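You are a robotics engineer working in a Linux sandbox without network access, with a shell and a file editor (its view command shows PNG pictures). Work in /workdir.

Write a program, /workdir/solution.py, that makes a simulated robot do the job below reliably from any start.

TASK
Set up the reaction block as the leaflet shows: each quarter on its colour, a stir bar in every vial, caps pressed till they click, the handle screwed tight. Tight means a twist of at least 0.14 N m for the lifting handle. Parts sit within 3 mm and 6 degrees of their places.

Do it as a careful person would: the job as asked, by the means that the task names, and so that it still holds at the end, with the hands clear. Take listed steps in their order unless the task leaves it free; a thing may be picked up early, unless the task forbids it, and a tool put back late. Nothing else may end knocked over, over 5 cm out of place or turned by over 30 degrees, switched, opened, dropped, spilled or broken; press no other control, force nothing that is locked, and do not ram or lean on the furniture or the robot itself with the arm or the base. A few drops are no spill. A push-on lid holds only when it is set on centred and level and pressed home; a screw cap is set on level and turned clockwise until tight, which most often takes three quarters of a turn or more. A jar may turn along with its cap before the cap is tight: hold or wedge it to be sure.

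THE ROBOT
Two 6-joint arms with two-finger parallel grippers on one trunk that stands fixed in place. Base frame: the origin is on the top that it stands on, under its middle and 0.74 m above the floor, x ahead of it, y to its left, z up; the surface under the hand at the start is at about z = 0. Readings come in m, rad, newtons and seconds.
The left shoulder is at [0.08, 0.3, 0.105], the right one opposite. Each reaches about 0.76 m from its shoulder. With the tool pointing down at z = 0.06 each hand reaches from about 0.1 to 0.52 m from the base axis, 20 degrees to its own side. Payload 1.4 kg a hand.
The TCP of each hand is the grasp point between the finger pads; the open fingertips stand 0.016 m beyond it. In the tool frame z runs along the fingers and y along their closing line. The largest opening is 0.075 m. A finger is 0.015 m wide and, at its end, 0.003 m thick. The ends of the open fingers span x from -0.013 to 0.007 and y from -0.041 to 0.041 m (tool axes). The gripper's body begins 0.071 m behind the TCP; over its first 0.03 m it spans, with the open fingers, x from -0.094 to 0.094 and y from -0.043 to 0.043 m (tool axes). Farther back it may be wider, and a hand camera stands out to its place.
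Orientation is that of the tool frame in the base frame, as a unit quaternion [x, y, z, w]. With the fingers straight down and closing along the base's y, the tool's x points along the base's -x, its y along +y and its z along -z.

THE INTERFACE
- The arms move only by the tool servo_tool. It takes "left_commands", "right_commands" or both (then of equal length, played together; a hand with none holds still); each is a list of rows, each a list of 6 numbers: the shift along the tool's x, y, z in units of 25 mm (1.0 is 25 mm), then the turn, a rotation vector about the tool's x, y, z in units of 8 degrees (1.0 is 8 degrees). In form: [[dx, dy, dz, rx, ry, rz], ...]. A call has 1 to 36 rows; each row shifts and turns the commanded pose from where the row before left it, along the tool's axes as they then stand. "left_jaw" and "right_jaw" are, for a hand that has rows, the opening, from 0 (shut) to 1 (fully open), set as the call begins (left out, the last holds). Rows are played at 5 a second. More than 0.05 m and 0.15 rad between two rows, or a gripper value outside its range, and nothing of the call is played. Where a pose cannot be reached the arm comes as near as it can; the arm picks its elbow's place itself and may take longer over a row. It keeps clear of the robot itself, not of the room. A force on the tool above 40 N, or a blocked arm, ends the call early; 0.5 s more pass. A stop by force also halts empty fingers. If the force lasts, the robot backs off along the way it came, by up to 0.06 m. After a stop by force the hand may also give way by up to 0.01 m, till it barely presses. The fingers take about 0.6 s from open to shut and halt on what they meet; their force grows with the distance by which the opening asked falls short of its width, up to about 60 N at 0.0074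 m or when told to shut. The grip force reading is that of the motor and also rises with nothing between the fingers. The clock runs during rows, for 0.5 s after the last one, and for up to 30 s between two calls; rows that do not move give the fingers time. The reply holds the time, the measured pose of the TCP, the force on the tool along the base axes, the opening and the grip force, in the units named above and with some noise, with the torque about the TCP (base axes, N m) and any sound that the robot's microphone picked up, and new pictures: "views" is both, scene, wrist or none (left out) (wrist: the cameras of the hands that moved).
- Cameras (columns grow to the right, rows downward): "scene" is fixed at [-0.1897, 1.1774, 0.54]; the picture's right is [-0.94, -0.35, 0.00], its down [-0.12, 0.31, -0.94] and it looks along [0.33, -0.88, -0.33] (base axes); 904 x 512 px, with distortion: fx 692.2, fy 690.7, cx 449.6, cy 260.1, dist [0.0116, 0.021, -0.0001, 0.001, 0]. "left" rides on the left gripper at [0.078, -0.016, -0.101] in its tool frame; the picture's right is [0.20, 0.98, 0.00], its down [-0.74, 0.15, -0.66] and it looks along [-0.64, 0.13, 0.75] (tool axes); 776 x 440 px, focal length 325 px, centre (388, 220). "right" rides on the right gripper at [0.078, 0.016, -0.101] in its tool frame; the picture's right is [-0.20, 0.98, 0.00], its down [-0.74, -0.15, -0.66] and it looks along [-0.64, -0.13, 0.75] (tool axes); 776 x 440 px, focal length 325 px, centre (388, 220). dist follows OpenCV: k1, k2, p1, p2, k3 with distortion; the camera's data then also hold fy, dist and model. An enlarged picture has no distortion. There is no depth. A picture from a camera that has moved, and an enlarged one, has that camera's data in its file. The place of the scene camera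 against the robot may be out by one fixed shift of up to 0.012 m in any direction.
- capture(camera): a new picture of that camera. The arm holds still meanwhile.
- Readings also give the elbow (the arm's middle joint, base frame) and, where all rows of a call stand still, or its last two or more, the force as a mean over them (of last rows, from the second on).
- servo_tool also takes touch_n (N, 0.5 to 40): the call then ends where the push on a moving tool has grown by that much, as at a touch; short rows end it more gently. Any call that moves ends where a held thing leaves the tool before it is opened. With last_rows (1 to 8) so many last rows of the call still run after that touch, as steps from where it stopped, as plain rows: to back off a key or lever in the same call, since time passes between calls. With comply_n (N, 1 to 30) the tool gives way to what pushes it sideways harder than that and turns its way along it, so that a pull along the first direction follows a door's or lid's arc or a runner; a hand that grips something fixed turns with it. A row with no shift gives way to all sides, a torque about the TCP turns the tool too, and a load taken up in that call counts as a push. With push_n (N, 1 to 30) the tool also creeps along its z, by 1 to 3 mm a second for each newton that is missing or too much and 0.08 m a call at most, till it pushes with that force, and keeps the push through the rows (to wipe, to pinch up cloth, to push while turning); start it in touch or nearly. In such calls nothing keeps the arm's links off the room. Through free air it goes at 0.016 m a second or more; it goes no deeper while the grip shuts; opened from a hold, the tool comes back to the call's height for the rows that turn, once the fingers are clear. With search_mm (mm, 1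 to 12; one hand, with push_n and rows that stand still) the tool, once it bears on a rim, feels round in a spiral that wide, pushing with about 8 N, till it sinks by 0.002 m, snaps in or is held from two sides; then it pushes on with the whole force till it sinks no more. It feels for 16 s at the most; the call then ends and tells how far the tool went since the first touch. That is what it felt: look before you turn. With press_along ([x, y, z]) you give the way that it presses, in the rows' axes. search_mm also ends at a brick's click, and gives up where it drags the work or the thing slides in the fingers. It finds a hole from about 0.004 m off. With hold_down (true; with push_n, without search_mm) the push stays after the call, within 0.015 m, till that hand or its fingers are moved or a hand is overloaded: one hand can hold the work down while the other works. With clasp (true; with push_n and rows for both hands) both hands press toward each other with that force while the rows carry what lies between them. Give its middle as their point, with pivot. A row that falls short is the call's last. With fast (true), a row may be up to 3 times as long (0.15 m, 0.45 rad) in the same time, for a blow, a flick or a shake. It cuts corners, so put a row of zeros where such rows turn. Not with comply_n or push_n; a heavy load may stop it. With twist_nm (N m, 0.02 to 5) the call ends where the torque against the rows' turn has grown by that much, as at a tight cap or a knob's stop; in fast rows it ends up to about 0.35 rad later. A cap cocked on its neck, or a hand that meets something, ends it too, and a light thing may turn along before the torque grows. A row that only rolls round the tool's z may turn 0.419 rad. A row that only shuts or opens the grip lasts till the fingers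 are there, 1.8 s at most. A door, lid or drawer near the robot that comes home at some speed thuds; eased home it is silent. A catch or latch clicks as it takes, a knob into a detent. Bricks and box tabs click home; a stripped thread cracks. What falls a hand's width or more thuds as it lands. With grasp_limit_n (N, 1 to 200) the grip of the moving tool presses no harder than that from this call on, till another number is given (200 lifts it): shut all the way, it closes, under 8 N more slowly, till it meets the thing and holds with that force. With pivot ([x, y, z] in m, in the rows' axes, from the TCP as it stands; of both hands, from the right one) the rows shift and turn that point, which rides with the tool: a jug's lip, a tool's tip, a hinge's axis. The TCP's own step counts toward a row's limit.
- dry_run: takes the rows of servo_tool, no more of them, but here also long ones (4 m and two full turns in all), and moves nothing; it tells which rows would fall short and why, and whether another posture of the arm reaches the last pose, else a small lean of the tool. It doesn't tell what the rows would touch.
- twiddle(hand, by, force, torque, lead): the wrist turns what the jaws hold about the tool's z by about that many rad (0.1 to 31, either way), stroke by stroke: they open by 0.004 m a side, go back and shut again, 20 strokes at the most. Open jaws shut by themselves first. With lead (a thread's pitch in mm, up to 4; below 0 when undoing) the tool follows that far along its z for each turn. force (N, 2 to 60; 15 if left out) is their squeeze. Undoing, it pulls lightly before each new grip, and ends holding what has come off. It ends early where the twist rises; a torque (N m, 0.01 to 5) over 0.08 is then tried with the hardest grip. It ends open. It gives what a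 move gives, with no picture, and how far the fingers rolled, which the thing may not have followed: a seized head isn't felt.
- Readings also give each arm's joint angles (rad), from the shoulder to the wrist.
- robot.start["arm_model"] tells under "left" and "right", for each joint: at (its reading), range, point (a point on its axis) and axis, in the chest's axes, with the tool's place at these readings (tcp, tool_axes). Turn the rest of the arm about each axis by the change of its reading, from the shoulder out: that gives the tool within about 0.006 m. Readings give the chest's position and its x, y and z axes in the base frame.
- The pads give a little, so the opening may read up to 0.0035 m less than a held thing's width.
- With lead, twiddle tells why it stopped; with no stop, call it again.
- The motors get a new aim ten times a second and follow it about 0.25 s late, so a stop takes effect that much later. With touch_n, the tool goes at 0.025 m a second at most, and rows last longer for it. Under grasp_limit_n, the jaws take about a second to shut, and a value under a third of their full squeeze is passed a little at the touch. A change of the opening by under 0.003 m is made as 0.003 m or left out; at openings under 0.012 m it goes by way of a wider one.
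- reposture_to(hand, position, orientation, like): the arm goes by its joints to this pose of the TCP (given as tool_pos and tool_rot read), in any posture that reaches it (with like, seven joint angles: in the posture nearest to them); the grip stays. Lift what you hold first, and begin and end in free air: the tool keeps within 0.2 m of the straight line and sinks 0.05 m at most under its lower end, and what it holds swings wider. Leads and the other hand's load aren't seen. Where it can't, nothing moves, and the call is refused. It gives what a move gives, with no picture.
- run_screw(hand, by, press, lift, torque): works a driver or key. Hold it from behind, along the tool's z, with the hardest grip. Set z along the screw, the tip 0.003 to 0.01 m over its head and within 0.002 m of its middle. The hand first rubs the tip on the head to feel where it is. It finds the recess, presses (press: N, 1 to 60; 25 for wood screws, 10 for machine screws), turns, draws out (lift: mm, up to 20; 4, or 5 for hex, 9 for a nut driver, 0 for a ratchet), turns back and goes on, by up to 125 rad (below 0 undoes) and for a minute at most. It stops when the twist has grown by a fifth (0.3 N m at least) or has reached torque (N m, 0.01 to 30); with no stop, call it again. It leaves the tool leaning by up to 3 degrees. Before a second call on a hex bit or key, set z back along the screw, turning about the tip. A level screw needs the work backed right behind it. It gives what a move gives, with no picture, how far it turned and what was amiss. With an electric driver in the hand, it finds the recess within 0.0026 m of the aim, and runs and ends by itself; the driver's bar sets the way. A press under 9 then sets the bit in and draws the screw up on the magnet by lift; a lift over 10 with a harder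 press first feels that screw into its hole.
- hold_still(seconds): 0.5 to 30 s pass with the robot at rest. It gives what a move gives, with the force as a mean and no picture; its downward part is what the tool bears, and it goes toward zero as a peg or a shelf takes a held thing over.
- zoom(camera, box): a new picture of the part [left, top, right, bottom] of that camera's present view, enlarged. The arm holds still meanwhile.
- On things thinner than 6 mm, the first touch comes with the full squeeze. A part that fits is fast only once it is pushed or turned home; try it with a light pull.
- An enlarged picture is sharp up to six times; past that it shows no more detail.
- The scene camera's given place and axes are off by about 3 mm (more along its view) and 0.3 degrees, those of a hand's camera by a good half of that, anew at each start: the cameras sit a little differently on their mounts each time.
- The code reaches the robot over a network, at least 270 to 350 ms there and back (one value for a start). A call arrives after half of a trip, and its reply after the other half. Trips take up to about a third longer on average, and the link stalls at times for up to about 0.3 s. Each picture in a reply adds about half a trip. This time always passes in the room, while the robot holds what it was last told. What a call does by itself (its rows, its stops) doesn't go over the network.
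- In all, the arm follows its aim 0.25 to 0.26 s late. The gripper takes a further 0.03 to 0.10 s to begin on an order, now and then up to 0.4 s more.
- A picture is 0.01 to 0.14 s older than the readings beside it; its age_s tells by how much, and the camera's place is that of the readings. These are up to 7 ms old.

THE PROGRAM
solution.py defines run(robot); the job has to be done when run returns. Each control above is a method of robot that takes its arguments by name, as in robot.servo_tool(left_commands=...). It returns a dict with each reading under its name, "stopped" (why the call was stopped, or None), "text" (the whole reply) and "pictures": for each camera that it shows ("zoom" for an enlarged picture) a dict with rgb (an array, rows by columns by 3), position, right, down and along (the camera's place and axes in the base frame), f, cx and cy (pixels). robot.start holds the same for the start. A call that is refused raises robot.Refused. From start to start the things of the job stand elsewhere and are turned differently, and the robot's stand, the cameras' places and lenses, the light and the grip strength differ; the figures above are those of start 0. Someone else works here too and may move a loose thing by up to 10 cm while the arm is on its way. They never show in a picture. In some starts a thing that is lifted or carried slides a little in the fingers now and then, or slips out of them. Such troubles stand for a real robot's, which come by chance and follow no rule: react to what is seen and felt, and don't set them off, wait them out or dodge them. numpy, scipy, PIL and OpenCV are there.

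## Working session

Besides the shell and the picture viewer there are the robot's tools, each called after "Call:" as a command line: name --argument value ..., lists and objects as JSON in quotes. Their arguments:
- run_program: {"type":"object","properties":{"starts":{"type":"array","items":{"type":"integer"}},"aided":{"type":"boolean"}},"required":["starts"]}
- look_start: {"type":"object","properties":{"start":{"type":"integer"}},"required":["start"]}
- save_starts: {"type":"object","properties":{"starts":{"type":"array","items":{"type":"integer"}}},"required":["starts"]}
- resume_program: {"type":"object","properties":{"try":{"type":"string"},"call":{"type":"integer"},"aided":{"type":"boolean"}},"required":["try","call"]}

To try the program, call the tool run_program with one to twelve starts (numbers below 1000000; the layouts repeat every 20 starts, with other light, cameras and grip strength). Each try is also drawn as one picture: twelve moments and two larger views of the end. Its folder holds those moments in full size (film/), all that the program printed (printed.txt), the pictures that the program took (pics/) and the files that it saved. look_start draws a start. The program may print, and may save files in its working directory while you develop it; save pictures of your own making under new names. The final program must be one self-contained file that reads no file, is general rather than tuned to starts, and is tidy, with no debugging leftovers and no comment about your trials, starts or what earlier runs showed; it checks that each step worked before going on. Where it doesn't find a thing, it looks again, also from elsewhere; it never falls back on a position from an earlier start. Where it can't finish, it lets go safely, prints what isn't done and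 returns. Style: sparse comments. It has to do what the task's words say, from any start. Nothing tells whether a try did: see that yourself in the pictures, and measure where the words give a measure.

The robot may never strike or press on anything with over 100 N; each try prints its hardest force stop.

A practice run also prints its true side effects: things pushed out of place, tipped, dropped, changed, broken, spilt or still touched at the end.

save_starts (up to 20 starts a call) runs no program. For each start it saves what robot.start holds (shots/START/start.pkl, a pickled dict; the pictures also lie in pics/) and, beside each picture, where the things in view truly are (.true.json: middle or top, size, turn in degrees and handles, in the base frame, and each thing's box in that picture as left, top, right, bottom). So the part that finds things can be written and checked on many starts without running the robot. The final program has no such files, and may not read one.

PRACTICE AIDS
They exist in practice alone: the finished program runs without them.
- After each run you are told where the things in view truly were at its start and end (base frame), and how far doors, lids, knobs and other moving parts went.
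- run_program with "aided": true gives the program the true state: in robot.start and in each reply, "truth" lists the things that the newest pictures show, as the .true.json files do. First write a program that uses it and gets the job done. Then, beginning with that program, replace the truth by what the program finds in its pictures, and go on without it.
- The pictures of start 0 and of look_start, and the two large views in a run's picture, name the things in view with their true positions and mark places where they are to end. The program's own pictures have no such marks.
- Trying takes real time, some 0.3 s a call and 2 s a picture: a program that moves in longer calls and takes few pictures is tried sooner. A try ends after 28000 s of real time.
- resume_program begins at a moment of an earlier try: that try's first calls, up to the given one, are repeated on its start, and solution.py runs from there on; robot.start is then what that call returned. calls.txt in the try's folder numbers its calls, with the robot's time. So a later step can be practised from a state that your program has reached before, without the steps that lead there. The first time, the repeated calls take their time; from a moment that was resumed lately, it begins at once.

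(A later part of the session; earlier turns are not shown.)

```bash
cd /workdir && cat src/d_fit.py src/e_arm.py src/dbg.py dev/x_run.py
```

```text
HUES = {"red": 0, "orange": 24, "yellow": 46, "green": 134, "blue": 222, "teal": 165}


def hsv(rgb):
    flat = np.asarray(rgb, np.float32).reshape(-1, 1, 3) / 255
    return cv2.cvtColor(flat, cv2.COLOR_RGB2HSV).reshape(np.shape(rgb))


def ramp(x, zero, one):
    return np.clip((x - zero) / (one - zero), 0, 1)


def likeness(rgb, paint):
    h, s, v = np.moveaxis(hsv(rgb), -1, 0)
    if paint in HUES:
        wide = 2.0 if paint in ("green", "blue") else 1.0
        return ramp(abs((h - HUES[paint] + 180) % 360 - 180), 16 * wide, 8 * wide) * ramp(s, 0.3, 0.45) * ramp(v, 0.03, 0.08)
    if paint == "white":
        return ramp(s, 0.3, 0.18) * ramp(v, 0.2, 0.35)
    if paint == "black":
        return ramp(v, 0.4, 0.25)
    return ramp(s, 0.5, 0.3)


def contrast(inner, outer, paint):
    """How much the step between two colours looks like the border of a face with that paint."""
    step = (inner - outer) / (40 + (inner + outer).mean(-1, keepdims=True) / 2)
    lighter = step.mean(-1)
    size = abs(lighter) + 1.5 * norm(step - lighter[..., None])
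    if paint == "label":
        return np.maximum(lighter, 0) / (abs(lighter) + 0.08) * likeness(inner, "white")
    return size / (size + 0.15) * likeness(inner, paint)


def hidden(P, eye, blockers):
    way = unit(eye - P)
    out = np.zeros(len(P), bool)
    steps = np.r_[np.arange(0.0015, 0.04, 0.002), np.arange(0.04, 0.16, 0.004)]
    for shape, T in blockers:
        middle = put(T, shape.middle) - P
        near = np.flatnonzero(~out & (norm(np.cross(middle, way)) < shape.bound))
        if len(near) and shape.opaque:
            Q = put(inv(T), (P[near, None] + way[near, None] * steps[:, None]).reshape(-1, 3))
            out[near] = (shape.distance(Q).reshape(len(near), -1) < -0.0002).any(1)
    return out


class Trace:
    """The edges of one part that one view can show."""

    def __init__(self, view, part, others=()):
        self.view, self.part = view, part
        T = part.pose_in(view)
        edges = part.shape.edges(put(inv(T), view.eye))
        P, along, inward = (np.concatenate([e[k] for e in edges]) for k in range(3))
        paint = np.concatenate([[e[3]] * len(e[0]) for e in edges])
        keep = view.open_at(view.pixel(put(T, P)))
        keep[keep] = ~hidden(put(T, P[keep]), view.eye, [(p.shape, p.pose_in(view)) for p in {part, *others}])
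        self.P, self.along, self.inward, self.paint = P[keep], along[keep], inward[keep], paint[keep]

    def project(self):
        view, T = self.view, self.part.pose_in(self.view)
        self.world = put(T, self.P)
        self.uv = view.pixel(self.world)
        self.scale = view.f / np.maximum(put(view.back, self.world)[:, 2], 0.02)

    def search(self, reach):
        self.project()
        view, T = self.view, self.part.pose_in(self.view)
        tangent = unit(view.pixel(put(T, self.P + 1e-4 * self.along)) - self.uv)
        normal = tangent[:, ::-1] * [1, -1]
        side = ((view.pixel(put(T, self.P + 1e-4 * self.inward)) - self.uv) * normal).sum(1)
        self.normal = normal * np.where(side < 0, -1, 1)[:, None]
        width = np.maximum(reach * self.scale, 1.5)
        k = np.arange(-10, 11)
        step = np.maximum(width / 5, 0.7)
        spots = self.uv[:, None] + self.normal[:, None] * (step[:, None] * k)[..., None]
        colours = sum(view.sample(spots + tangent[:, None] * t) for t in (-2, 0, 2)) / 3
        strength = np.zeros((len(spots), len(k) - 2))
        for paint in set(self.paint):
            i = self.paint == paint
            strength[i] = contrast(colours[i, 2:], colours[i, :-2], paint)
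        strength *= view.open_at(spots[:, 2:]) & view.open_at(spots[:, :-2])
        slope = norm(colours[:, 2:] - colours[:, :-2]) + 1e-3
        peak = (slope[:, 1:-1] >= slope[:, 2:]) & (slope[:, 1:-1] >= slope[:, :-2])
        strength = strength[:, 1:-1] * peak
        best = (strength * np.exp(-0.5 * (step[:, None] * k[2:-2] / width[:, None]) ** 2)).argmax(1)
        rows = np.arange(len(best))
        a, b, c = (slope[rows, best + j] for j in range(3))
        offset = step * (k[2:-2][best] + np.clip((a - c) / np.minimum(2 * (a + c - 2 * b), -1e-6), -0.5, 0.5))
        self.found, self.strength = self.uv + self.normal * offset[:, None], strength[rows, best]

    def misfit(self):
        """Distances (m) from the edges found, and the directions in which they were measured."""
        self.project()
        view = self.view
        lean = -((self.uv - view.centre) * self.normal).sum(1) / view.f
        return ((self.found - self.uv) * self.normal).sum(1) / self.scale, np.c_[self.normal, lean] @ view.cam[:3, :3].T

    def agreement(self):
        error = self.misfit()[0]
        return ramp(self.strength, 0.08, 0.3) * (abs(error) < 0.0004 + 0.7 / self.scale)


def lever(direction, P, origin):
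    return np.c_[direction, np.cross(P - origin, direction)]


def adjust(views, parts, others=(), reach=0.004, loose=(0.0007, 0.15 * DEG)):
    """Moves parts and cameras, each as far as its doubt allows, till model edges lie on picture edges."""
    things = [*parts, *views]
    slot = {t: slice(6 * k, 6 * k + 6) for k, t in enumerate(things)}
    prior = np.zeros((6 * len(things),) * 2)
    for t in things:
        prior[slot[t], slot[t]] = np.linalg.inv(t.doubt) if t in parts else np.diag(np.repeat(loose, 3) ** -2.0)
    x = np.zeros(len(prior))
    traces = []
    for k, width in enumerate(np.geomspace(reach, 0.0003, 7)):
        if k in (0, 2, 4):
            traces = [t for t in (Trace(v, p, [*parts, *others]) for v in views for p in parts) if len(t.P)]
        for t in traces:
            t.search(width)
        for shrink in (1.0, 0.6, 0.4):
            H, g = prior.copy(), -prior @ x
            for t in traces:
                error, direction = t.misfit()
                noise = np.hypot(0.0002, 0.6 / t.scale)
                weight = t.strength / (noise ** 2 + (width / 4) ** 2) / (1 + (error / (shrink * width + noise)) ** 2) ** 2
                J = np.zeros((len(error), len(x)))
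                J[:, slot[t.part]] = lever(direction, t.world, t.part.pose_in(t.view)[:3, 3])
                if t.part.holder is not t.view.arm:
                    J[:, slot[t.view]] = -lever(direction, t.world, t.view.eye)
                H += J.T @ (J * weight[:, None])
                g += J.T @ (weight * error)
            d = np.linalg.solve(H, g)
            x += d
            for t in things:
                t.nudge(d[slot[t]])
    spread = np.linalg.inv(H)
    for p in parts:
        votes = np.concatenate([t.agreement() for t in traces if t.part is p] + [[]])
        p.points, p.match, p.spread = len(votes), votes.sum() / (len(votes) + 3), spread[slot[p], slot[p]]
    for v in views:
        v.spread, v.traces = spread[slot[v], slot[v]], [t for t in traces if t.view is v]


# Doubt about each joint's zero, its sag under gravity and its play, and about the camera's mount.
MODEL_DOUBT = np.r_[[3 * DEG] * 6, np.array([1e-4, 0.04, 0.04, 0.15, 0.4, 0.2]) * DEG, np.array([0.06] + [0.03] * 5) * DEG,
                    [0.0015] * 3, [0.25 * DEG] * 3]
MODEL_USUAL = np.r_[np.zeros(6), np.array([0, 0.07, 0.04, 0.3, 0.7, 0.3]) * DEG, np.array([0.12] + [0.03] * 5) * DEG, np.zeros(6)]


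def gravity_torques(base, q):
    upper, fore, wrist, tool = links(base, q)
    yaw_point = put(wrist, EX * WRIST)
    points = np.array([base, upper[:3, 3], fore[:3, 3], wrist[:3, 3], yaw_point, yaw_point])
    axes = np.array([EZ, upper[:3, 1], upper[:3, 1], upper[:3, 1], wrist[:3, 2], tool[:3, 2]])
    masses = [(1, 1.2, (points[1] + points[2]) / 2), (2, 1.0, (points[2] + points[3]) / 2), (3, 0.5, yaw_point),
              (5, 0.9, put(tool, np.array([-0.035, 0, -0.09])))]
    return sum((np.arange(6) <= last) * (np.cross(c - points, -9.8 * m * EZ) * axes).sum(1) for last, m, c in masses)


class Model:
    """Where the hand and its camera truly are, given what the motors read."""

    def __init__(self, name, start):
        self.name, self.side = name, 1 if name == "left" else -1
        self.base = np.array([0.06, 0.3 * self.side, 0])
        self.mount = pose([0.0776, -0.016 * self.side, -0.101], about(2, (90 - 11.72 * self.side) * DEG) @ about(0, -41.07 * DEG))
        self.params, self.link, self.drift, self.balance = MODEL_USUAL.copy(), None, np.zeros(6), np.ones(3, np.float32)
        self.read(start)
        picture = start["pictures"][name]
        self.optics, view = (picture["f"], picture["cx"], picture["cy"]), View(picture, self)
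        fingers = np.median(view.smooth[cv2.erode(np.uint8(~view.free), np.ones((15, 15))) > 0], axis=0) + 1
        self.balance = np.float32(fingers.mean() / fingers)

    def read(self, reply):
        a = reply[self.name + "_joint angles"]
        self.q = np.array([-self.side * a[0], a[1], a[3], a[4], self.side * (a[5] - np.pi / 2), -self.side * a[6]])
        self.link = self.q if self.link is None else np.clip(self.link, self.q - 0.002, self.q + 0.002)
        self.gap = reply[self.name + "_finger_gap"]
        self.wrench = np.r_[reply[self.name + "_force"], reply[self.name + "_wrist_torque"]]

    def joints(self):
        return self.q, gravity_torques(self.base, self.q), (self.q - self.link) / 0.002

    def true_angles(self, joints):
        q, torque, play = joints
        return q + self.params[:6] + self.params[6:12] * torque - self.params[12:18] * play + self.drift

    def true_pose(self, joints):
        return forward(self.base, self.true_angles(joints))

    @property
    def angles(self):
        return self.true_angles(self.joints())

    @property
    def tool(self):
        return forward(self.base, self.angles)

    @property
    def lens(self):
        return nudged(self.mount, self.params[18:])


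def calibrate(arms, stirrer, sightings):
    """Fits both arms' models and the stirrer's place to the camera poses that were measured against the stirrer."""
    start, n = stirrer.T, len(MODEL_USUAL)
    doubt = np.r_[MODEL_DOUBT, MODEL_DOUBT, 0.1, 0.1, 0.001, 0.1 * DEG, 0.1 * DEG, 1.0]

    def misfit(x):
        for k, arm in enumerate(arms):
            arm.params = MODEL_USUAL + (x * doubt)[k * n:k * n + n]
        stirrer.T = nudged(start, (x * doubt)[-6:])
        return np.array([weight @ change(arm.true_pose(joints) @ arm.lens, stirrer.T @ seen) for arm, joints, seen, weight in sightings])

    x = np.r_[np.concatenate([arm.params - MODEL_USUAL for arm in arms]), np.zeros(6)] / doubt
    for scale in (30, 10, 4, 4):
        r = misfit(x)
        trust = 1 / np.sqrt(1 + (norm(r) / scale) ** 2)[:, None]
        J = np.array([((misfit(x + 1e-4 * e) - r) * trust).ravel() / 1e-4 for e in np.eye(len(x))]).T
        x = x - np.linalg.solve(J.T @ J + np.eye(len(x)), J.T @ (r * trust).ravel() + x)
    return norm(misfit(x))


def sighting(view, stirrer):
    noise = view.spread * 2 + np.diag(np.repeat([0.0004, 0.08 * DEG], 3) ** 2)
    return view.arm, view.joints, inv(stirrer.T) @ view.cam, np.linalg.inv(np.linalg.cholesky(noise))


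FRICTION = np.array([4.7, 8.5, 9.2, 6.5, 4, 4.7]) * 1e-3
LEAST_MOVE = np.array([0.8, 0.8, 0.9, 1.3, 1.8, 4]) * 1e-3
OPEN = 0.075


def eased(length, step):
    """Marks along a way, with the steps short at its start and shorter still at its end."""
    for n in itertools.count(1):
        steps = np.minimum(step, np.minimum(0.014 * np.arange(1, n + 1), 0.003 * 2.3 ** np.arange(n)[::-1].clip(0, 9)))
        if steps.sum() >= length:
            return np.r_[0, np.cumsum(steps)] * length / steps.sum()


class Arm(Model):
    """Moves along paths of true joint angles, and learns how far its joints trail their commands."""

    def __init__(self, cell, name):
        super().__init__(name, cell.robot.start)
        self.cell, self.held, self.jaw = cell, None, OPEN
        self.command, self.sag, self.friction = self.q.copy(), np.array([0, 0, -0.002, 0, 0, 0]), FRICTION.copy()

    def motor_angles(self, q):
        return q - self.params[:6] - self.params[6:12] * gravity_torques(self.base, q - self.params[:6]) - self.drift

    def leeway(self, q):
        return leeway(q - self.params[:6]) - 0.02

    def play(self, commands, jaw=None, **options):
        if jaw is not None:
            self.jaw, options[self.name + "_jaw"] = jaw, float(np.clip(jaw / OPEN, 0, 1))
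        for k in range(0, len(commands), 36):
            steps = forward(self.base, np.vstack([self.command, commands[k:k + 36]]))
            rows = [[*map(float, np.r_[D[:3, 3] / 0.025, turn_of(D[:3, :3]) / (8 * DEG)])] for D in inv(steps[:-1]) @ steps[1:]]
            reply = self.cell.call("servo_tool", **{self.name + "_commands": rows}, **options)
            self.command = commands[k:k + 36][-1]
            if reply["stopped"]:
                self.command = self.q + self.sag
                break
        return reply

    def follow(self, path, step=0.035, still=0, free=True, **options):
        path = np.vstack([self.angles, path])
        tools = forward(self.base, path)
        turns = Rotation.from_matrix(inv(tools[:-1])[:, :3, :3] @ tools[1:, :3, :3]).magnitude()
        effort = np.maximum.reduce([norm(np.diff(tools[:, :3, 3], axis=0)), turns * 0.28, abs(np.diff(path, axis=0)).max(1) * 0.28])
        time = np.r_[0, np.cumsum(effort + 1e-9)]
        ticks = eased(time[-1], step)
        path = np.array([np.interp(ticks, time, column) for column in path.T]).T
        commands, command, rest, sense = [], self.command, path[0], np.zeros(6)
        for q in path[1:]:
            moves = abs(q - rest) > LEAST_MOVE
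            sense, rest = np.where(moves, np.sign(q - rest), sense), np.where(moves, q, rest)
            command = np.where(moves, self.motor_angles(q) + self.sag + sense * (self.friction + self.params[12:18]), command)
            commands.append(command)
        reply = self.play(np.array(commands + commands[-1:] * still), **options)
        if free:
            self.learn(sense)
        return reply

    def glide(self, T, step=0.012, **options):
        start = self.tool
        d = change(start, T)
        shares = np.linspace(0, 1, 2 + int(max(norm(d[:3]) / 0.005, norm(d[3:]) / 0.03)))[1:]
        return self.follow(inverse(self.base, np.array([nudged(start, d * s) for s in shares])), step, **options)

    def miss(self, T, point):
        """How far a point of the tool's frame is from where it would be with the tool at T."""
        return put(self.tool, point) - put(T, point)

    def settle(self, T, point=np.zeros(3), within=0.0006):
        for _ in range(3):
            if norm(self.miss(T, point) * [1, 1, 0.6]) > within:
                self.glide(T)

    def relax(self):
        self.play((self.q + self.sag)[None])

    def grip(self, opening, **options):
        return self.play(self.command[None], opening, **options)

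    def align(self, view):
        self.drift = self.drift + inverse(self.base, view.tool) - self.true_angles(view.joints)

    def learn(self, sense):
        trail = self.command - self.q - self.sag
        self.command = self.command - (trail - np.clip(trail, -FRICTION - 0.015, FRICTION + 0.015))
        surplus = np.clip(trail - sense * self.friction, -0.005, 0.005) * abs(sense)
        self.sag += 0.5 * surplus
        self.friction = np.clip(self.friction + 0.15 * sense * surplus, 0.5 * FRICTION, 1.6 * FRICTION)


import pickle, os, time, traceback
class Recorder:
    def __init__(s, robot):
        globals()['REC']=s; s.clock=0; s.r=robot; s.start=robot.start; s.Refused=robot.Refused; s.n=0; s.f=open('rec.pkl','wb'); s.keep('start',{},robot.start)
    def keep(s,name,k,r):
        pics={}
        for c,p in (r.get('pictures') or {}).items():
            pics[c]={a:b for a,b in p.items() if a!='rgb'}
            pics[c]['png']=cv2.imencode('.webp',p['rgb'][...,::-1],[cv2.IMWRITE_WEBP_QUALITY,101])[1] if False else cv2.imencode('.png',p['rgb'][...,::-1],[cv2.IMWRITE_PNG_COMPRESSION,1])[1]
        pickle.dump((s.n,name,k,{a:b for a,b in r.items() if a!='pictures'},pics),s.f); s.f.flush()
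    def __getattr__(s,name):
        def f(**k):
            s.n+=1
            try: r=getattr(s.r,name)(**k)
            except s.Refused as e:
                s.keep(name,k,{'refused':str(e)}); raise
            s.clock=r.get('clock',s.clock); s.keep(name,k,r); return r
        return f
def log(*a):
    with np.printoptions(precision=3,suppress=True,linewidth=200), open('log.txt','a') as f: print('[%d %.0f cpu%.0f]'%(REC.n,REC.clock,time.process_time()),*[round(float(x),4) if isinstance(x,(float,np.floating)) else x for x in a],file=f)
def shot(v,tag):
    im=v.smooth.copy()
    for t in getattr(v,'traces',[]):
        for uv,o in zip(t.uv,t.agreement()): cv2.circle(im,tuple(np.round(np.clip(uv,-999,9999)*16).astype(int)),20,(0,255,0) if o>.5 else (255,0,255),-1,cv2.LINE_AA,4)
    os.makedirs('shot',exist_ok=True);cv2.imwrite('shot/%04d_%s.jpg'%(REC.n,tag.replace(' ','')),im[...,::-1],[cv2.IMWRITE_JPEG_QUALITY,90])
class _P(pickle.Pickler):
    def persistent_id(s,o):
        if isinstance(o,Recorder): return 'robot'
        if isinstance(o,type) and globals().get(o.__name__) is o and o.__module__==Part.__module__: return o.__name__
class _U(pickle.Unpickler):
    def persistent_load(s,k): return globals().get('REC') if k=='robot' else globals()[k]
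def checkpoint(job):
    v,job.views=job.views,[]
    os.makedirs('state',exist_ok=True)
    with open('state/%04d.pkl'%REC.n,'wb') as f: _P(f).dump(job)
    job.views=v
def run(robot):
    robot=Recorder(robot);R=open('/workdir/dev/resume.txt').read().split()
    try:
        if R:
            c=_U(open(R[0],'rb')).load();robot.n=int(R[0][-8:-4]);c.prepare=lambda:None;globals()['checkpoint']=lambda job:None
        else: c=Job(robot)
        c.work();log('DONE')
    except Exception: log(traceback.format_exc());print('FAILED')
```

```bash
cd /workdir && cat src/f_room.py src/h_cell.py src/i_plan.py
```

```text
def finger_points():
    points = []
    for z in np.array([16, 13, 10, 6, 2, -3, -8, -14, -21, -29, -38, -47, -57, -71]) * 1e-3:
        back, thick = (np.interp(-z, -FINGER[:, 0], FINGER[:, k]) for k in (1, 2))
        points += [grid(np.linspace(back, FINGER_EDGE, 2 + int((FINGER_EDGE - back) / (0.006 - z / 7))), (0, thick), [z])]
    return np.vstack(points)


def barrel(r, centres, R=np.eye(3), n=8):
    return (np.array(centres)[:, None] + r * heading(np.arange(n) * 2 * np.pi / n) @ R.T).reshape(-1, 3)


FINGER_POINTS = finger_points()
BODY_POINTS = np.vstack([grid(np.linspace(-0.094, 0.009, 8), np.linspace(-0.043, 0.043, 7), [-0.071]),
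                         grid(np.linspace(-0.094, 0.009, 4), (-0.043, 0.043), [-0.09]),
                         barrel(0.03, [[-0.044, 0, z] for z in (-0.115, -0.14, -0.165, -0.19)])])
CAMERA_POINTS = np.vstack([grid((0.064, 0.079, 0.094), (-0.031, -0.016, 0), (-0.087, -0.102, -0.118)), grid((0.025, 0.045), (-0.02, 0), (-0.095, -0.115))])
WRIST_POINTS = np.vstack([grid((0.013, 0.05, 0.1), (-0.03, 0.03), (0.03, 0.1)), barrel(0.035, [[0, -0.035, 0], [0, 0.035, 0]], about(0, np.pi / 2), 6)])
FORE_POINTS = barrel(0.032, [[x, 0, 0.06] for x in (0.06, 0.11, 0.16, 0.2)], about(1, np.pi / 2), 6)
FAR = 0.03
FLOOR_GRID = grid(np.arange(0.06, 0.66, 0.004), np.arange(-0.6, 0.68, 0.004), [0])
HIGH_POSTURE = [-0.2, 1.45, 1.3, 0]


def hand_points(arm, gap):
    finger = FINGER_POINTS + np.asarray(gap)[..., None, None] * EY / 2
    rest = np.vstack([BODY_POINTS, CAMERA_POINTS * [1, arm.side, 1]])
    return np.concatenate([finger, finger * [1, -1, 1], np.broadcast_to(rest, finger.shape[:-2] + rest.shape)], -2)


@functools.lru_cache(None)
def skin(shape):
    P = np.vstack([e[0] for eye in heading(np.arange(3.0)) for e in shape.edges(eye)])
    return P[np.unique(np.round(P / 0.005), axis=0, return_index=True)[1]]


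class Room:
    """Everything known to stand about, and the ways between."""

    def __init__(self):
        self.parts, self.ground = [], 0.105
        self.fixtures = [Part(Post(0.06, 0.08), pose()), Part(Post(0.045, 0.6), pose())]
        self.fixtures += [Part(Post(0.05, 0.15), pose([0.06, y, 0])) for y in (-0.3, 0.3)]

    def obstacles(self, skip=()):
        return [p for p in self.parts + self.fixtures if p not in skip and not p.holder]

    def distance(self, P, skip=(), floor=None):
        """How far each set of points (..., n, 3) keeps from everything, counted up to FAR."""
        sets = P.reshape((-1,) + P.shape[-2:])
        low, high = sets.min(1), sets.max(1)
        out = np.minimum(low[:, 2] - (self.ground if floor is None else floor), FAR)
        for part in self.obstacles(skip):
            middle, reach = put(part.T, part.shape.middle), part.shape.bound + FAR
            rows = np.flatnonzero((norm(np.clip(middle, low, high) - middle) < reach) & (out > -0.004))
            if len(rows):
                D = sets[rows] - middle
                i, j = np.nonzero(np.einsum("ijk,ijk->ij", D, D) < reach ** 2)
                np.minimum.at(out, rows[i], part.shape.distance(D[i, j] @ part.T[:3, :3] + part.shape.middle))
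        return out.reshape(P.shape[:-2])

    def clearance(self, arm, q, gap, load=None, skip=(), floor=None):
        upper, fore, wrist, tool = links(arm.base, q)
        hand = hand_points(arm, gap) if load is None else np.vstack([hand_points(arm, gap), load])
        hand = put(tool, hand)
        own = put(inv(upper), hand[..., ::3, :])
        own = tube(own, 0, 0.04, 0, UPPER).min(-1)
        return np.minimum(own, self.distance(np.concatenate([hand, put(wrist, WRIST_POINTS), put(fore, FORE_POINTS)], -2), skip, floor))

    def lowest(self, arm, q, gap):
        return put(forward(arm.base, q), hand_points(arm, gap))[..., 2].min(-1)

    def free_spots(self, parts):
        """Level places on the table or a board, clear of everything, some for one arm and some for the other."""
        size, (bare, height) = max(parts[0].shape.outer + 0.004, 0.024), self.level
        P = (FLOOR_GRID + height[:, None] * EZ)[(bare > size) & (abs(FLOOR_GRID[:, 1]) < 0.5) & (FLOOR_GRID[:, 0] > 0.1)]
        body = barrel(size, [EZ * 0.02, EZ * 0.05])
        clear = self.distance(P[:, None] + np.vstack([body, EZ * 0.02]), parts if len(parts) == 1 else (), -1)
        P, clear = P[clear > 0.012], clear[clear > 0.012]
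        reach = np.array([abs(radius(P - arm.base) - 0.3) for arm in self.arms])
        out = []
        for worry in [reach.max(0), reach[0], reach[1]] * 2 + [reach.max(0)] * 2:
            crowded = sum(ramp(radius(P - p), 0.09, 0.04) for p in out)
            if len(P):
                out.append(P[(np.maximum(worry, 0.03) - 3 * clear + crowded).argmin()])
        return np.reshape(out, (-1, 3))

    def surplus(self, arm, corners, gap, load):
        """A path through the corners, and by how much it is clearer than it needs to be."""
        path = np.vstack([np.linspace(a, b, 2 + int(abs(b - a).max() / 0.02)) for a, b in zip(corners, corners[1:])])
        clear = self.clearance(arm, path, gap, load)
        run = np.r_[0, np.cumsum(norm(np.diff(forward(arm.base, path)[:, :3, 3], axis=0)))]
        wanted = np.minimum(0.02, np.minimum(min(clear[0], 0.005) + 0.1 * run, min(clear[-1], 0.005) + 0.1 * (run[-1] - run)))
        return (clear - wanted).min(), path

    def escape(self, arm, q, gap, load):
        """A place a little way off in the open, which the hand reaches from q in a straight move."""
        tool = forward(arm.base, q)
        ways = grid(np.arange(12) * 30 * DEG, np.array([5, 30, 60]) * DEG)
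        ways = np.vstack([heading(ways[:, 0]) * np.cos(ways[:, 1:]) + EZ * np.sin(ways[:, 1:]), EZ, -tool[:3, 2]]) * 0.07
        J = (forward(arm.base, q + 1e-4 * np.eye(6)[:3])[:, :3, 3] - tool[:3, 3]) / 1e-4
        ends = np.vstack([inverse(arm.base, shifted(np.tile(tool, (len(ways), 1, 1)), ways)),
                          q + np.c_[ways @ np.linalg.inv(J), 0 * ways]])
        ends = ends[(arm.leeway(ends) > min(arm.leeway(q), 0) - 1e-6) & (abs(ends - q).max(1) < 0.8)]
        if not len(ends):
            return q
        share = np.linspace(0.12, 1, 8)
        clear = self.clearance(arm, q + (ends - q)[:, None] * share[:, None], gap, load)
        height = forward(arm.base, ends)[:, 2, 3]
        return ends[((clear - 0.01 * share).min(1) + 0.1 * clear.mean(1) + 0.03 * height).argmax()]

    def route(self, arm, goal, gap, start=None):
        """A path to the goal: straight in joint space or, if need be, with the shoulder raised on the way."""
        start, best = arm.angles if start is None else start, (-np.inf, None)
        load = put(arm.held.local, skin(arm.held.shape)) if arm.held else None
        least = min(arm.leeway(start), arm.leeway(goal), 0) - 1e-6
        for cramped in (False, True):
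            ends = [self.escape(arm, q, gap, load) if cramped else q for q in (start, goal)]
            raised = [[q - [q[0] * swing, lift, 0, 0, 0, 0] for swing, lift in ((0, 0), (0, 0.12), (0, 0.25), (0, 0.45), (0.3, 0.25))]
                      + [np.r_[0.7 * q[0], HIGH_POSTURE, q[5]]] for q in ends]
            ways = [[raised[0][i], raised[1][j]] for i, j in sorted(itertools.product(range(6), repeat=2), key=sum)]
            for way in ways + [[raised[0][i], raised[0][5], raised[1][5], raised[1][i]] for i in (1, 2, 4)]:
                corners = [start, ends[0], *way, ends[1], goal]
                if arm.leeway(np.array(corners)).min() >= least:
                    best = max(best, self.surplus(arm, corners, gap, load), key=lambda b: b[0])
                    if best[0] > -0.001:
                        return best[1]
        return best[1] if best[0] > -0.008 else None


class Trouble(Exception):
    pass


# Places from which each hand looks over the table: radius, azimuth, height, tilt, roll.
SURVEY = [(0.3, -3, 0.19, 12, 0), (0.3, -45, 0.2, 14, 0), (0.17, -42, 0.18, 7, 0), (0.2, 0, 0.175, 4, 90), (0.16, 0, 0.175, 5, 0),
          (0.2, 25, 0.175, 4, -90), (0.3, 35, 0.19, 12, 0), (0.17, 50, 0.18, 7, 0)]
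PARK = (0.2, 40, 0.21, 18, 0)
SIGHT = np.array([-0.42, 0.1, 0.9])


def stance(arm, r, azimuth, z, tilt, roll):
    p = arm.base + r * heading(np.array(arm.side * azimuth * DEG)) + z * EZ
    return inverse(arm.base, aimed(arm.base, p, tilt * DEG, arm.side * roll * DEG))


class Cell(Room):
    """The robot in its room: moving, looking, and learning its own errors."""

    def __init__(self, robot):
        super().__init__()
        self.robot, self.stirrer, self.views = robot, None, []
        self.arms = [Arm(self, "left"), Arm(self, "right")]

    def call(self, name, **arguments):
        reply = getattr(self.robot, name)(**arguments)
        if "left_tool_pos" in reply:
            for arm in self.arms:
                arm.read(reply)
        return reply

    def way(self, arm, goal, jaw):
        for other in self.arms:
            if other is not arm and self.stirrer and abs(other.angles - stance(other, *PARK))[0] > 0.3:
                self.park(other)
        path = self.route(arm, goal, max(arm.gap, jaw or 0))
        if path is None:
            raise Trouble("no clear way")
        return path

    def move(self, arm, path, jaw=None):
        arm.follow(path, jaw=jaw)
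        if norm(arm.tool[:3, 3] - forward(arm.base, path[-1])[:3, 3]) > 0.02:
            raise Trouble("the arm fell short")

    def travel(self, arm, goal, jaw=None):
        self.move(arm, self.way(arm, goal, jaw), jaw)

    def park(self, arm):
        path = self.route(arm, stance(arm, *PARK), arm.gap)
        if path is None:
            raise Trouble("no clear way back")
        self.move(arm, path)

    def approach(self, arm, T, target, jaw=None):
        """Goes toward T, up to the last place at a safe distance that has the target in sight. Tells if there is one."""
        path = self.way(arm, inverse(arm.base, T), jaw)
        tools = forward(arm.base, path)
        Q = put(inv(tools @ arm.lens), target[None])[:, 0]
        seen = (abs(Q[:, 0]) < 0.9 * Q[:, 2]) & (Q[:, 1] > -0.55 * Q[:, 2]) & (Q[:, 1] < 0.15 * Q[:, 2])
        stops = np.flatnonzero(seen & (norm(tools[:, :3, 3] - T[:3, 3]) > 0.05) & (Q[:, 2] < 0.36))
        if len(stops):
            self.move(arm, path[:stops[-1] + 1], jaw)
        return len(stops) > 0

    def look(self, arm, points=None):
        """A picture from the hand, enlarged round the points if they are given."""
        if points is not None:
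            f, cx, cy = arm.optics
            Q = put(inv(arm.tool @ arm.lens), points)
            uv, size = Q[:, :2] / np.maximum(Q[:, 2:], 0.01) * f + [cx, cy], 2 * np.array([cx, cy])
            low, high = np.clip(uv.min(0), 0, size), np.clip(uv.max(0), 0, size)
            span = size * max(((high - low) / size).max(), 0.2)
            if span[0] < 0.9 * size[0]:
                corner = np.clip((low + high - span) / 2, 0, size - span)
                box = [int(x) for x in np.r_[corner, corner + span]]
                return View(self.call("zoom", camera=arm.name, box=box)["pictures"]["zoom"], arm)
        return View(self.call("capture", camera=arm.name)["pictures"][arm.name], arm)

    def viewpoints(self, arm, target, distances, margin, floor=None):
        """Joint angles at which the hand's camera has the target well in sight, and the camera's places."""
        ways = grid(np.arange(0, 56, 5) * DEG, np.array([-80, -40, 0, 40, 80]) * DEG, np.array([-18, 0, 18]) * DEG, distances)
        tools = aimed(arm.base, target, *ways.T[:3])
        sight = arm.mount[:3, 3] + ways[:, 3:] * SIGHT * [1, arm.side, 1]
        tools = shifted(tools, -np.einsum("nij,nj->ni", tools[:, :3, :3], sight))
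        q, eyes = inverse(arm.base, tools), (tools @ arm.mount)[:, :3, 3]
        keep = (arm.leeway(q) > 0.02) & (unit(eyes - target)[:, 2] > 0.42)
        keep[keep] = self.clearance(arm, q[keep], OPEN, floor=floor) >= margin
        return q[keep], eyes[keep]

    def survey(self):
        self.views = []
        for arm in self.arms:
            for place in SURVEY:
                self.travel(arm, stance(arm, *place), OPEN)
                self.views.append(self.look(arm))

    def find_stirrer(self):
        found = [(view.arm, dots[0]) for view in self.views for dots in [find_dots(view)] if dots]
        if not found:
            raise Trouble("the stirrer was not found")
        spots = np.array([T[:3, 3] for _, T in found])
        T = found[norm(spots[:, None] - spots).sum(1).argmin()][1]
        self.stirrer = Part(Stirrer(), T, doubts(1e-7, 1e-7))
        self.parts.append(self.stirrer)

    def sight_holder(self, arm, sightings):
        """Measures the hand's camera against the holder from several postures. Tells whether these agree."""
        stirrer, tried, count = self.stirrer, [], 0
        while count < 5 and len(tried) < 10:
            middle = put(stirrer.T, EZ * FLOOR)
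            q, eyes = self.viewpoints(arm, middle, (0.22, 0.26, 0.3), 0.025, 0.1 if count else 0.135)
            if not len(q):
                break
            novelty = norm((q[:, None] - np.reshape(tried, (-1, 6))) * [1, 2, 2, 1, 1, 0.5]).min(1, initial=9)
            steep = unit(eyes - middle)[:, 2]
            tried.append(q[(novelty + steep if count else np.minimum(novelty, 0.5) + steep - abs(q[:, 4:]).sum(1)).argmax()])
            if self.route(arm, tried[-1], OPEN) is None:
                continue
            self.travel(arm, tried[-1])
            for points in [middle + barrel(0.075, [0 * EZ])][:count] + [None]:
                view = self.look(arm, points)
                if measure_camera(view, stirrer):
                    sightings.append(sighting(view, stirrer))
                    count += 1
                    misfit = calibrate(self.arms, stirrer, sightings)
                    log('cal', arm.name, stirrer.match, stirrer.points, misfit.max())
                    if misfit.max() > 9 and count > 1:
                        return False
                    break
        return count >= 3

    def learn_arms(self):
        for _ in range(4):
            sightings = []
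            if all(self.sight_holder(arm, sightings) for arm in self.arms):
                break
            for arm in self.arms:
                arm.params = MODEL_USUAL.copy()
            if sightings:
                arm, joints, seen, _ = sightings[-1]
                T = arm.true_pose(joints) @ arm.lens @ inv(seen)
                self.stirrer.T = pose(put(T, FLOOR * EZ) * [1, 1, 0], about(2, yaw_of(T)))
        else:
            raise Trouble("the holder could not be measured")
        for view in self.views:
            view.update()


HOVER, RELAY = 0.04, 2.0
PAD = np.array([[FINGER_EDGE, -0.01], [FINGER_EDGE, 0.016], [-0.005, 0.016], [-0.027, -0.01]])
PAD = np.vstack([np.linspace(a, b, 40) for a, b in zip(PAD, PAD[1:])])


class Grip:
    """The tool's pose in a part's frame. Early is how far above its seat the part has to be let go."""

    def __init__(self, point, closing, tilt, pad, width, slack, cost, early=0.0, straight_up=False):
        R = about(2, closing - np.pi / 2) @ about(1, -tilt) @ np.diag([-1.0, 1, -1])
        self.T = pose(point - R @ [pad[0], 0, pad[1]], R)
        self.width, self.opening, self.early = width, width + 2 * slack, early
        self.cost = cost + 0.3 * min(abs(tilt / (30 * DEG)), 2.3) ** 2
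        self.back = EZ if straight_up else -R[:, 2]


def round_grip(low, tilt, width, slack, cost=0.0, early=0.0):
    """Across the part's axis, with the pads reaching down to the height low."""
    pad = 0.001 + 0.005 * np.clip(tilt / (25 * DEG), -1, 1), 0.016 - 0.01 * ramp(abs(tilt), 30 * DEG, 70 * DEG)
    return Grip(EZ * low, np.pi / 2, tilt, pad, width, slack, cost, early)


def wall_grip(way, flip, tilt, inner, outer, top, depth, slack, cost=0.0, early=0.0):
    """From above, with one finger in a round hole and the other outside its wall."""
    R = about(2, tilt)[:2, :2]
    across, down = (PAD @ R.T).T
    across = across[down > down.max() - depth]
    inner = np.sqrt(inner ** 2 - np.ptp(across) ** 2 / 4)
    pad = np.array([(across.min() + across.max()) / 2, down.max() - depth]) @ R
    return Grip(heading(np.array(way)) * (inner + outer) / 2 + EZ * top, way + flip * np.pi, tilt, pad, outer - inner, slack, cost, early, True)


@functools.lru_cache(None)
def grips(shape):
    tilts = lambda low, high: np.arange(low, high + 1, 7.5) * DEG
    if isinstance(shape, Ring):
        return [wall_grip(0.0, flip, t, shape.inner, shape.outer, shape.height, 0.015, 0.008, early=0.007) for flip in (0, 1) for t in tilts(0, 45)]
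    if isinstance(shape, Quarter):
        return [wall_grip(way * DEG, flip, t, shape.bore, 0.024, shape.height, 0.011, 0.005, early=0 if way else 0.003)
                for way in (0, 135, -135) for flip in (0, 1) for t in tilts(0, 45)]
    if isinstance(shape, Handle):
        return [round_grip(0.054, t, 0.0265, 0.008) for t in tilts(-30, 90)]
    if isinstance(shape, Probe):
        return [round_grip(0.077, t, 0.013, 0.008) for t in tilts(-30, 90)]
    if isinstance(shape, Vial):
        standing = [round_grip(low, t, 0.026, 0.007, cost, max(0.0, 0.035 - low))
                    for low, cost in ((0.044, 0.15), (0.035, 0), (0.024, 0.8)) for t in tilts(-45, 60)]
        return standing + [Grip(EZ * 0.038, np.pi / 2, t, (0.001, reach), 0.026, 0.007, cost)
                           for reach, cost in ((0.006, -0.5), (0.012, 0)) for t in np.r_[tilts(52.5, 135), -tilts(45, 135)]]
    if isinstance(shape, Cap):
        return [round_grip(0.0025, t, 0.0338, 0.006) for t in tilts(-37.5, 60)]
    return [Grip(-EZ * depth, np.pi / 2, t, (0.001 + 0.004 * np.clip(t / (25 * DEG), -1, 1), 0.016), 0.018, 0.005, cost)
            for depth, cost in ((0.0045, 0), (0.0022, 0.4)) for t in tilts(-37.5, 45)]


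def alike(shape, T):
    """All poses in which the part looks the same as at T."""
    if not shape.symmetric:
        return T @ spins(180 if isinstance(shape, Bar) else 360)
    if T[2, 2] > 0.5:
        return T @ spins(10)
    side = unit(np.cross(T[:3, 2], EZ))
    rolls = np.array([-30, -20, -10, 0, 10, 20, 30]) * DEG
    return pose(T[:3, 3], np.c_[np.cross(side, T[:3, 2]), side, T[:3, 2]]) @ pose(R=about(2, np.r_[rolls, rolls + np.pi]))


def underside(shape, T):
    low = put(T, skin(shape))[:, 2].min()
    return low - 0.008 if isinstance(shape, Bar) and low > 0.008 else low


class Station:
    """Where a part is taken or left: poses that are all as good, and how far it must rise to be free of the place."""

    def __init__(self, shape, poses, rise=0.03, final=False, skip=()):
        self.poses, self.rise, self.final, self.skip = poses, rise, final, skip
        self.floor = 0.0 if final else underside(shape, poses[0])


def rate(room, arm, part, station, options):
    """For each grip, the cost of its best use at the station, and the part's pose for that."""
    G, back = np.array([g.T for g in options]), np.array([g.back for g in options])
    opening, width, early = np.array([(g.opening, g.width, g.early * station.final) for g in options]).T
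    tools = shifted(station.poses[:, None] @ G, early[:, None] * EZ)
    back = back @ np.swapaxes(station.poses[:, :3, :3], 1, 2)
    up = np.broadcast_to((station.rise - early)[:, None] * EZ, back.shape)
    q = np.array([inverse(arm.base, shifted(tools, d)) for d in (0, back * HOVER / 2, back * HOVER, up / 2, up)])
    free = arm.leeway(q).min(0)
    tips = tools[..., 2, 3] - abs(tools[..., 2, 1]) * (opening / 2 + 0.003) + (tools[..., 2, [0, 2]] @ PAD[::13].T).min(-1)
    cost = ramp(free, 0.25, 0) ** 2 + 0.25 * abs(q[0, ..., 4]) + 0.1 * abs(q[0, ..., 5]) + 0.3 * ramp(q[2, ..., 2], 1.2, 0.75)
    cost[(free < 0) | (tips < station.floor + 0.0003) | (tools[..., 2, 2] > -0.25)] = np.inf
    cost[cost > np.sort(cost, 0)[min(13, len(cost) - 1)]] = np.inf
    clear = np.where(np.isfinite(cost), FAR, 0)
    for rows, gaps in (([0], opening), ([1, 2], opening), ([3, 4], width)):
        i, k = np.nonzero(clear > 0.001)
        if len(i):
            here = room.clearance(arm, q[rows][:, i, k], gaps[k], skip=(part, *station.skip), floor=station.floor - 0.012)
            low = room.lowest(arm, q[0, i, k], gaps[k]) - station.floor if rows == [0] else 1
            clear[i, k] = np.minimum(clear[i, k], here.min(0)) * (low > 0)
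    cost += np.where(clear > 0.001, 2 * ramp(clear, 0.012, 0) ** 2, np.inf)
    return cost.min(0), station.poses[cost.argmin(0)]


class Move:
    """One arm takes the part with one grip, at the pose seen as source, and leaves it at the station."""

    def __init__(self, cost, arm, grip, source, station):
        self.cost, self.arm, self.grip, self.source, self.station = cost, arm, grip, source, station


def rests(shape, spots, lying):
    """Stations at which a part can be left on the way."""
    if lying:
        poses = [pose(p) @ S @ pose([-shape.height / 2, 0, shape.outer], about(1, np.pi / 2)) for p in spots[:2] for S in spins(45)]
    elif shape.symmetric:
        poses = pose(spots)
    else:
        turns = spins(30, 180) @ pose(EZ * Bar.thick) if isinstance(shape, Bar) else spins(20)
        poses = [pose(p) @ S for p in spots[:3] for S in turns]
    return [Station(shape, alike(shape, T)) for T in poses]


def plan(room, parts, goal):
    """The first move of the cheapest way to bring one of the parts to the goal, if need be by putting it down between."""
    shape = parts[0].shape
    options = grips(shape)
    own = np.tile([g.cost for g in options], 2)

    def costs(part, station):
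        cost, poses = zip(*(rate(room, arm, part, station, options) for arm in room.arms))
        return np.concatenate(cost), np.concatenate(poses)

    takes = []
    for part in parts:
        cost, poses = costs(part, Station(shape, alike(shape, part.T), 0.036))
        takes.append((part, cost + own + part.shunned(room.arms, options, poses), poses))
    onward = [(costs(None, goal)[0], goal)]

    def best():
        total, part, k, poses, station = min((((cost + rest).min(), part, (cost + rest).argmin(), poses, station)
                                              for part, cost, poses in takes for rest, station in onward), key=lambda c: c[0])
        return part, Move(total, room.arms[k // len(options)], options[k % len(options)], poses[k], station)

    for lying in (False, True)[:1 + any(p.T[2, 2] < 0.5 for p in parts)]:
        if best()[1].cost < RELAY + 1 + 2 * lying * RELAY:
            break
        stops = [(costs(parts[0] if len(parts) == 1 else None, s)[0], s) for s in rests(shape, room.free_spots(parts), lying)]
        for _ in range(2):
            onward += [(cost + RELAY + min((cost + own + rest).min() for rest, _ in onward), s) for cost, s in stops]
    return best()


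def quadrant(colour):
    return pose(R=about(2, QUADRANT[colour] + np.pi / 4)) @ pose([PITCH_CIRCLE, 0, FLOOR])


class Seat:
    """Where a part belongs on the one below it, and how far above that the two first meet."""

    def __init__(self, shape, below, T, entry):
        self.shape, self.below, self.local, self.entry, self.part = shape, below, T, entry, None

    @property
    def T(self):
        T = self.below.part.T @ self.local
        return pose(T[:3, 3]) if isinstance(self.shape, (Bar, Probe, Vial)) else T

    def station(self):
        poses = self.T @ spins(10) if isinstance(self.shape, Bar) else alike(self.shape, self.T)
        return Station(self.shape, poses, max(self.entry, 0.034 * isinstance(self.shape, Quarter)) + 0.006, True,
                       [self.below.part] * isinstance(self.below.shape, Vial))


def leaflet_steps(stirrer):
    holder = Seat(stirrer.shape, None, None, 0)
    holder.part, vial, bar, cap, foot = stirrer, Vial(), Bar(), Cap(), Quarter.height - Quarter.depth
    quarters = [Seat(Quarter(colour), holder, quadrant(colour), RIM - FLOOR) for colour in QUADRANT]
    vials = [Seat(vial, below, pose(foot * EZ), Quarter.depth) for below in quarters]
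    return {"insulating ring": [Seat(Ring(), holder, pose(PLATE * EZ), RIM - PLATE)],
            "quarters": quarters,
            "lifting handle": [Seat(Handle(), holder, pose(POST * EZ), STUD - POST)],
            "vials": vials,
            "stir bars": [Seat(bar, below, pose((Vial.height + 0.0065) * EZ), 0.0) for below in vials],
            "caps": [Seat(cap, below, pose((Vial.height - 0.0095) * EZ), 0.0095) for below in vials],
            "temperature probe": [Seat(Probe(), quarters[3], pose([*Quarter.socket, foot]), Quarter.depth)]}


def hardest(room, seats):
    """The seat that would be hardest to get at once the others are taken."""
    def cost(seat):
        room.fixtures, fixtures = room.fixtures + [Part(s.shape, s.T) for s in seats if s is not seat], room.fixtures
        options, station = grips(seat.shape), seat.station()
        costs = [(rate(room, arm, None, station, options)[0] + [g.cost for g in options]).min() for arm in room.arms]
        room.fixtures = fixtures
        return min(costs[0] + RELAY * (side < 0), costs[1] + RELAY * (side > 0))

    side = sum(p.T[1, 3] for p in room.parts if type(p.shape) is type(seats[0].shape) and not p.seat)
    return seats[0] if len(seats) == 1 else max(seats, key=cost)
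```

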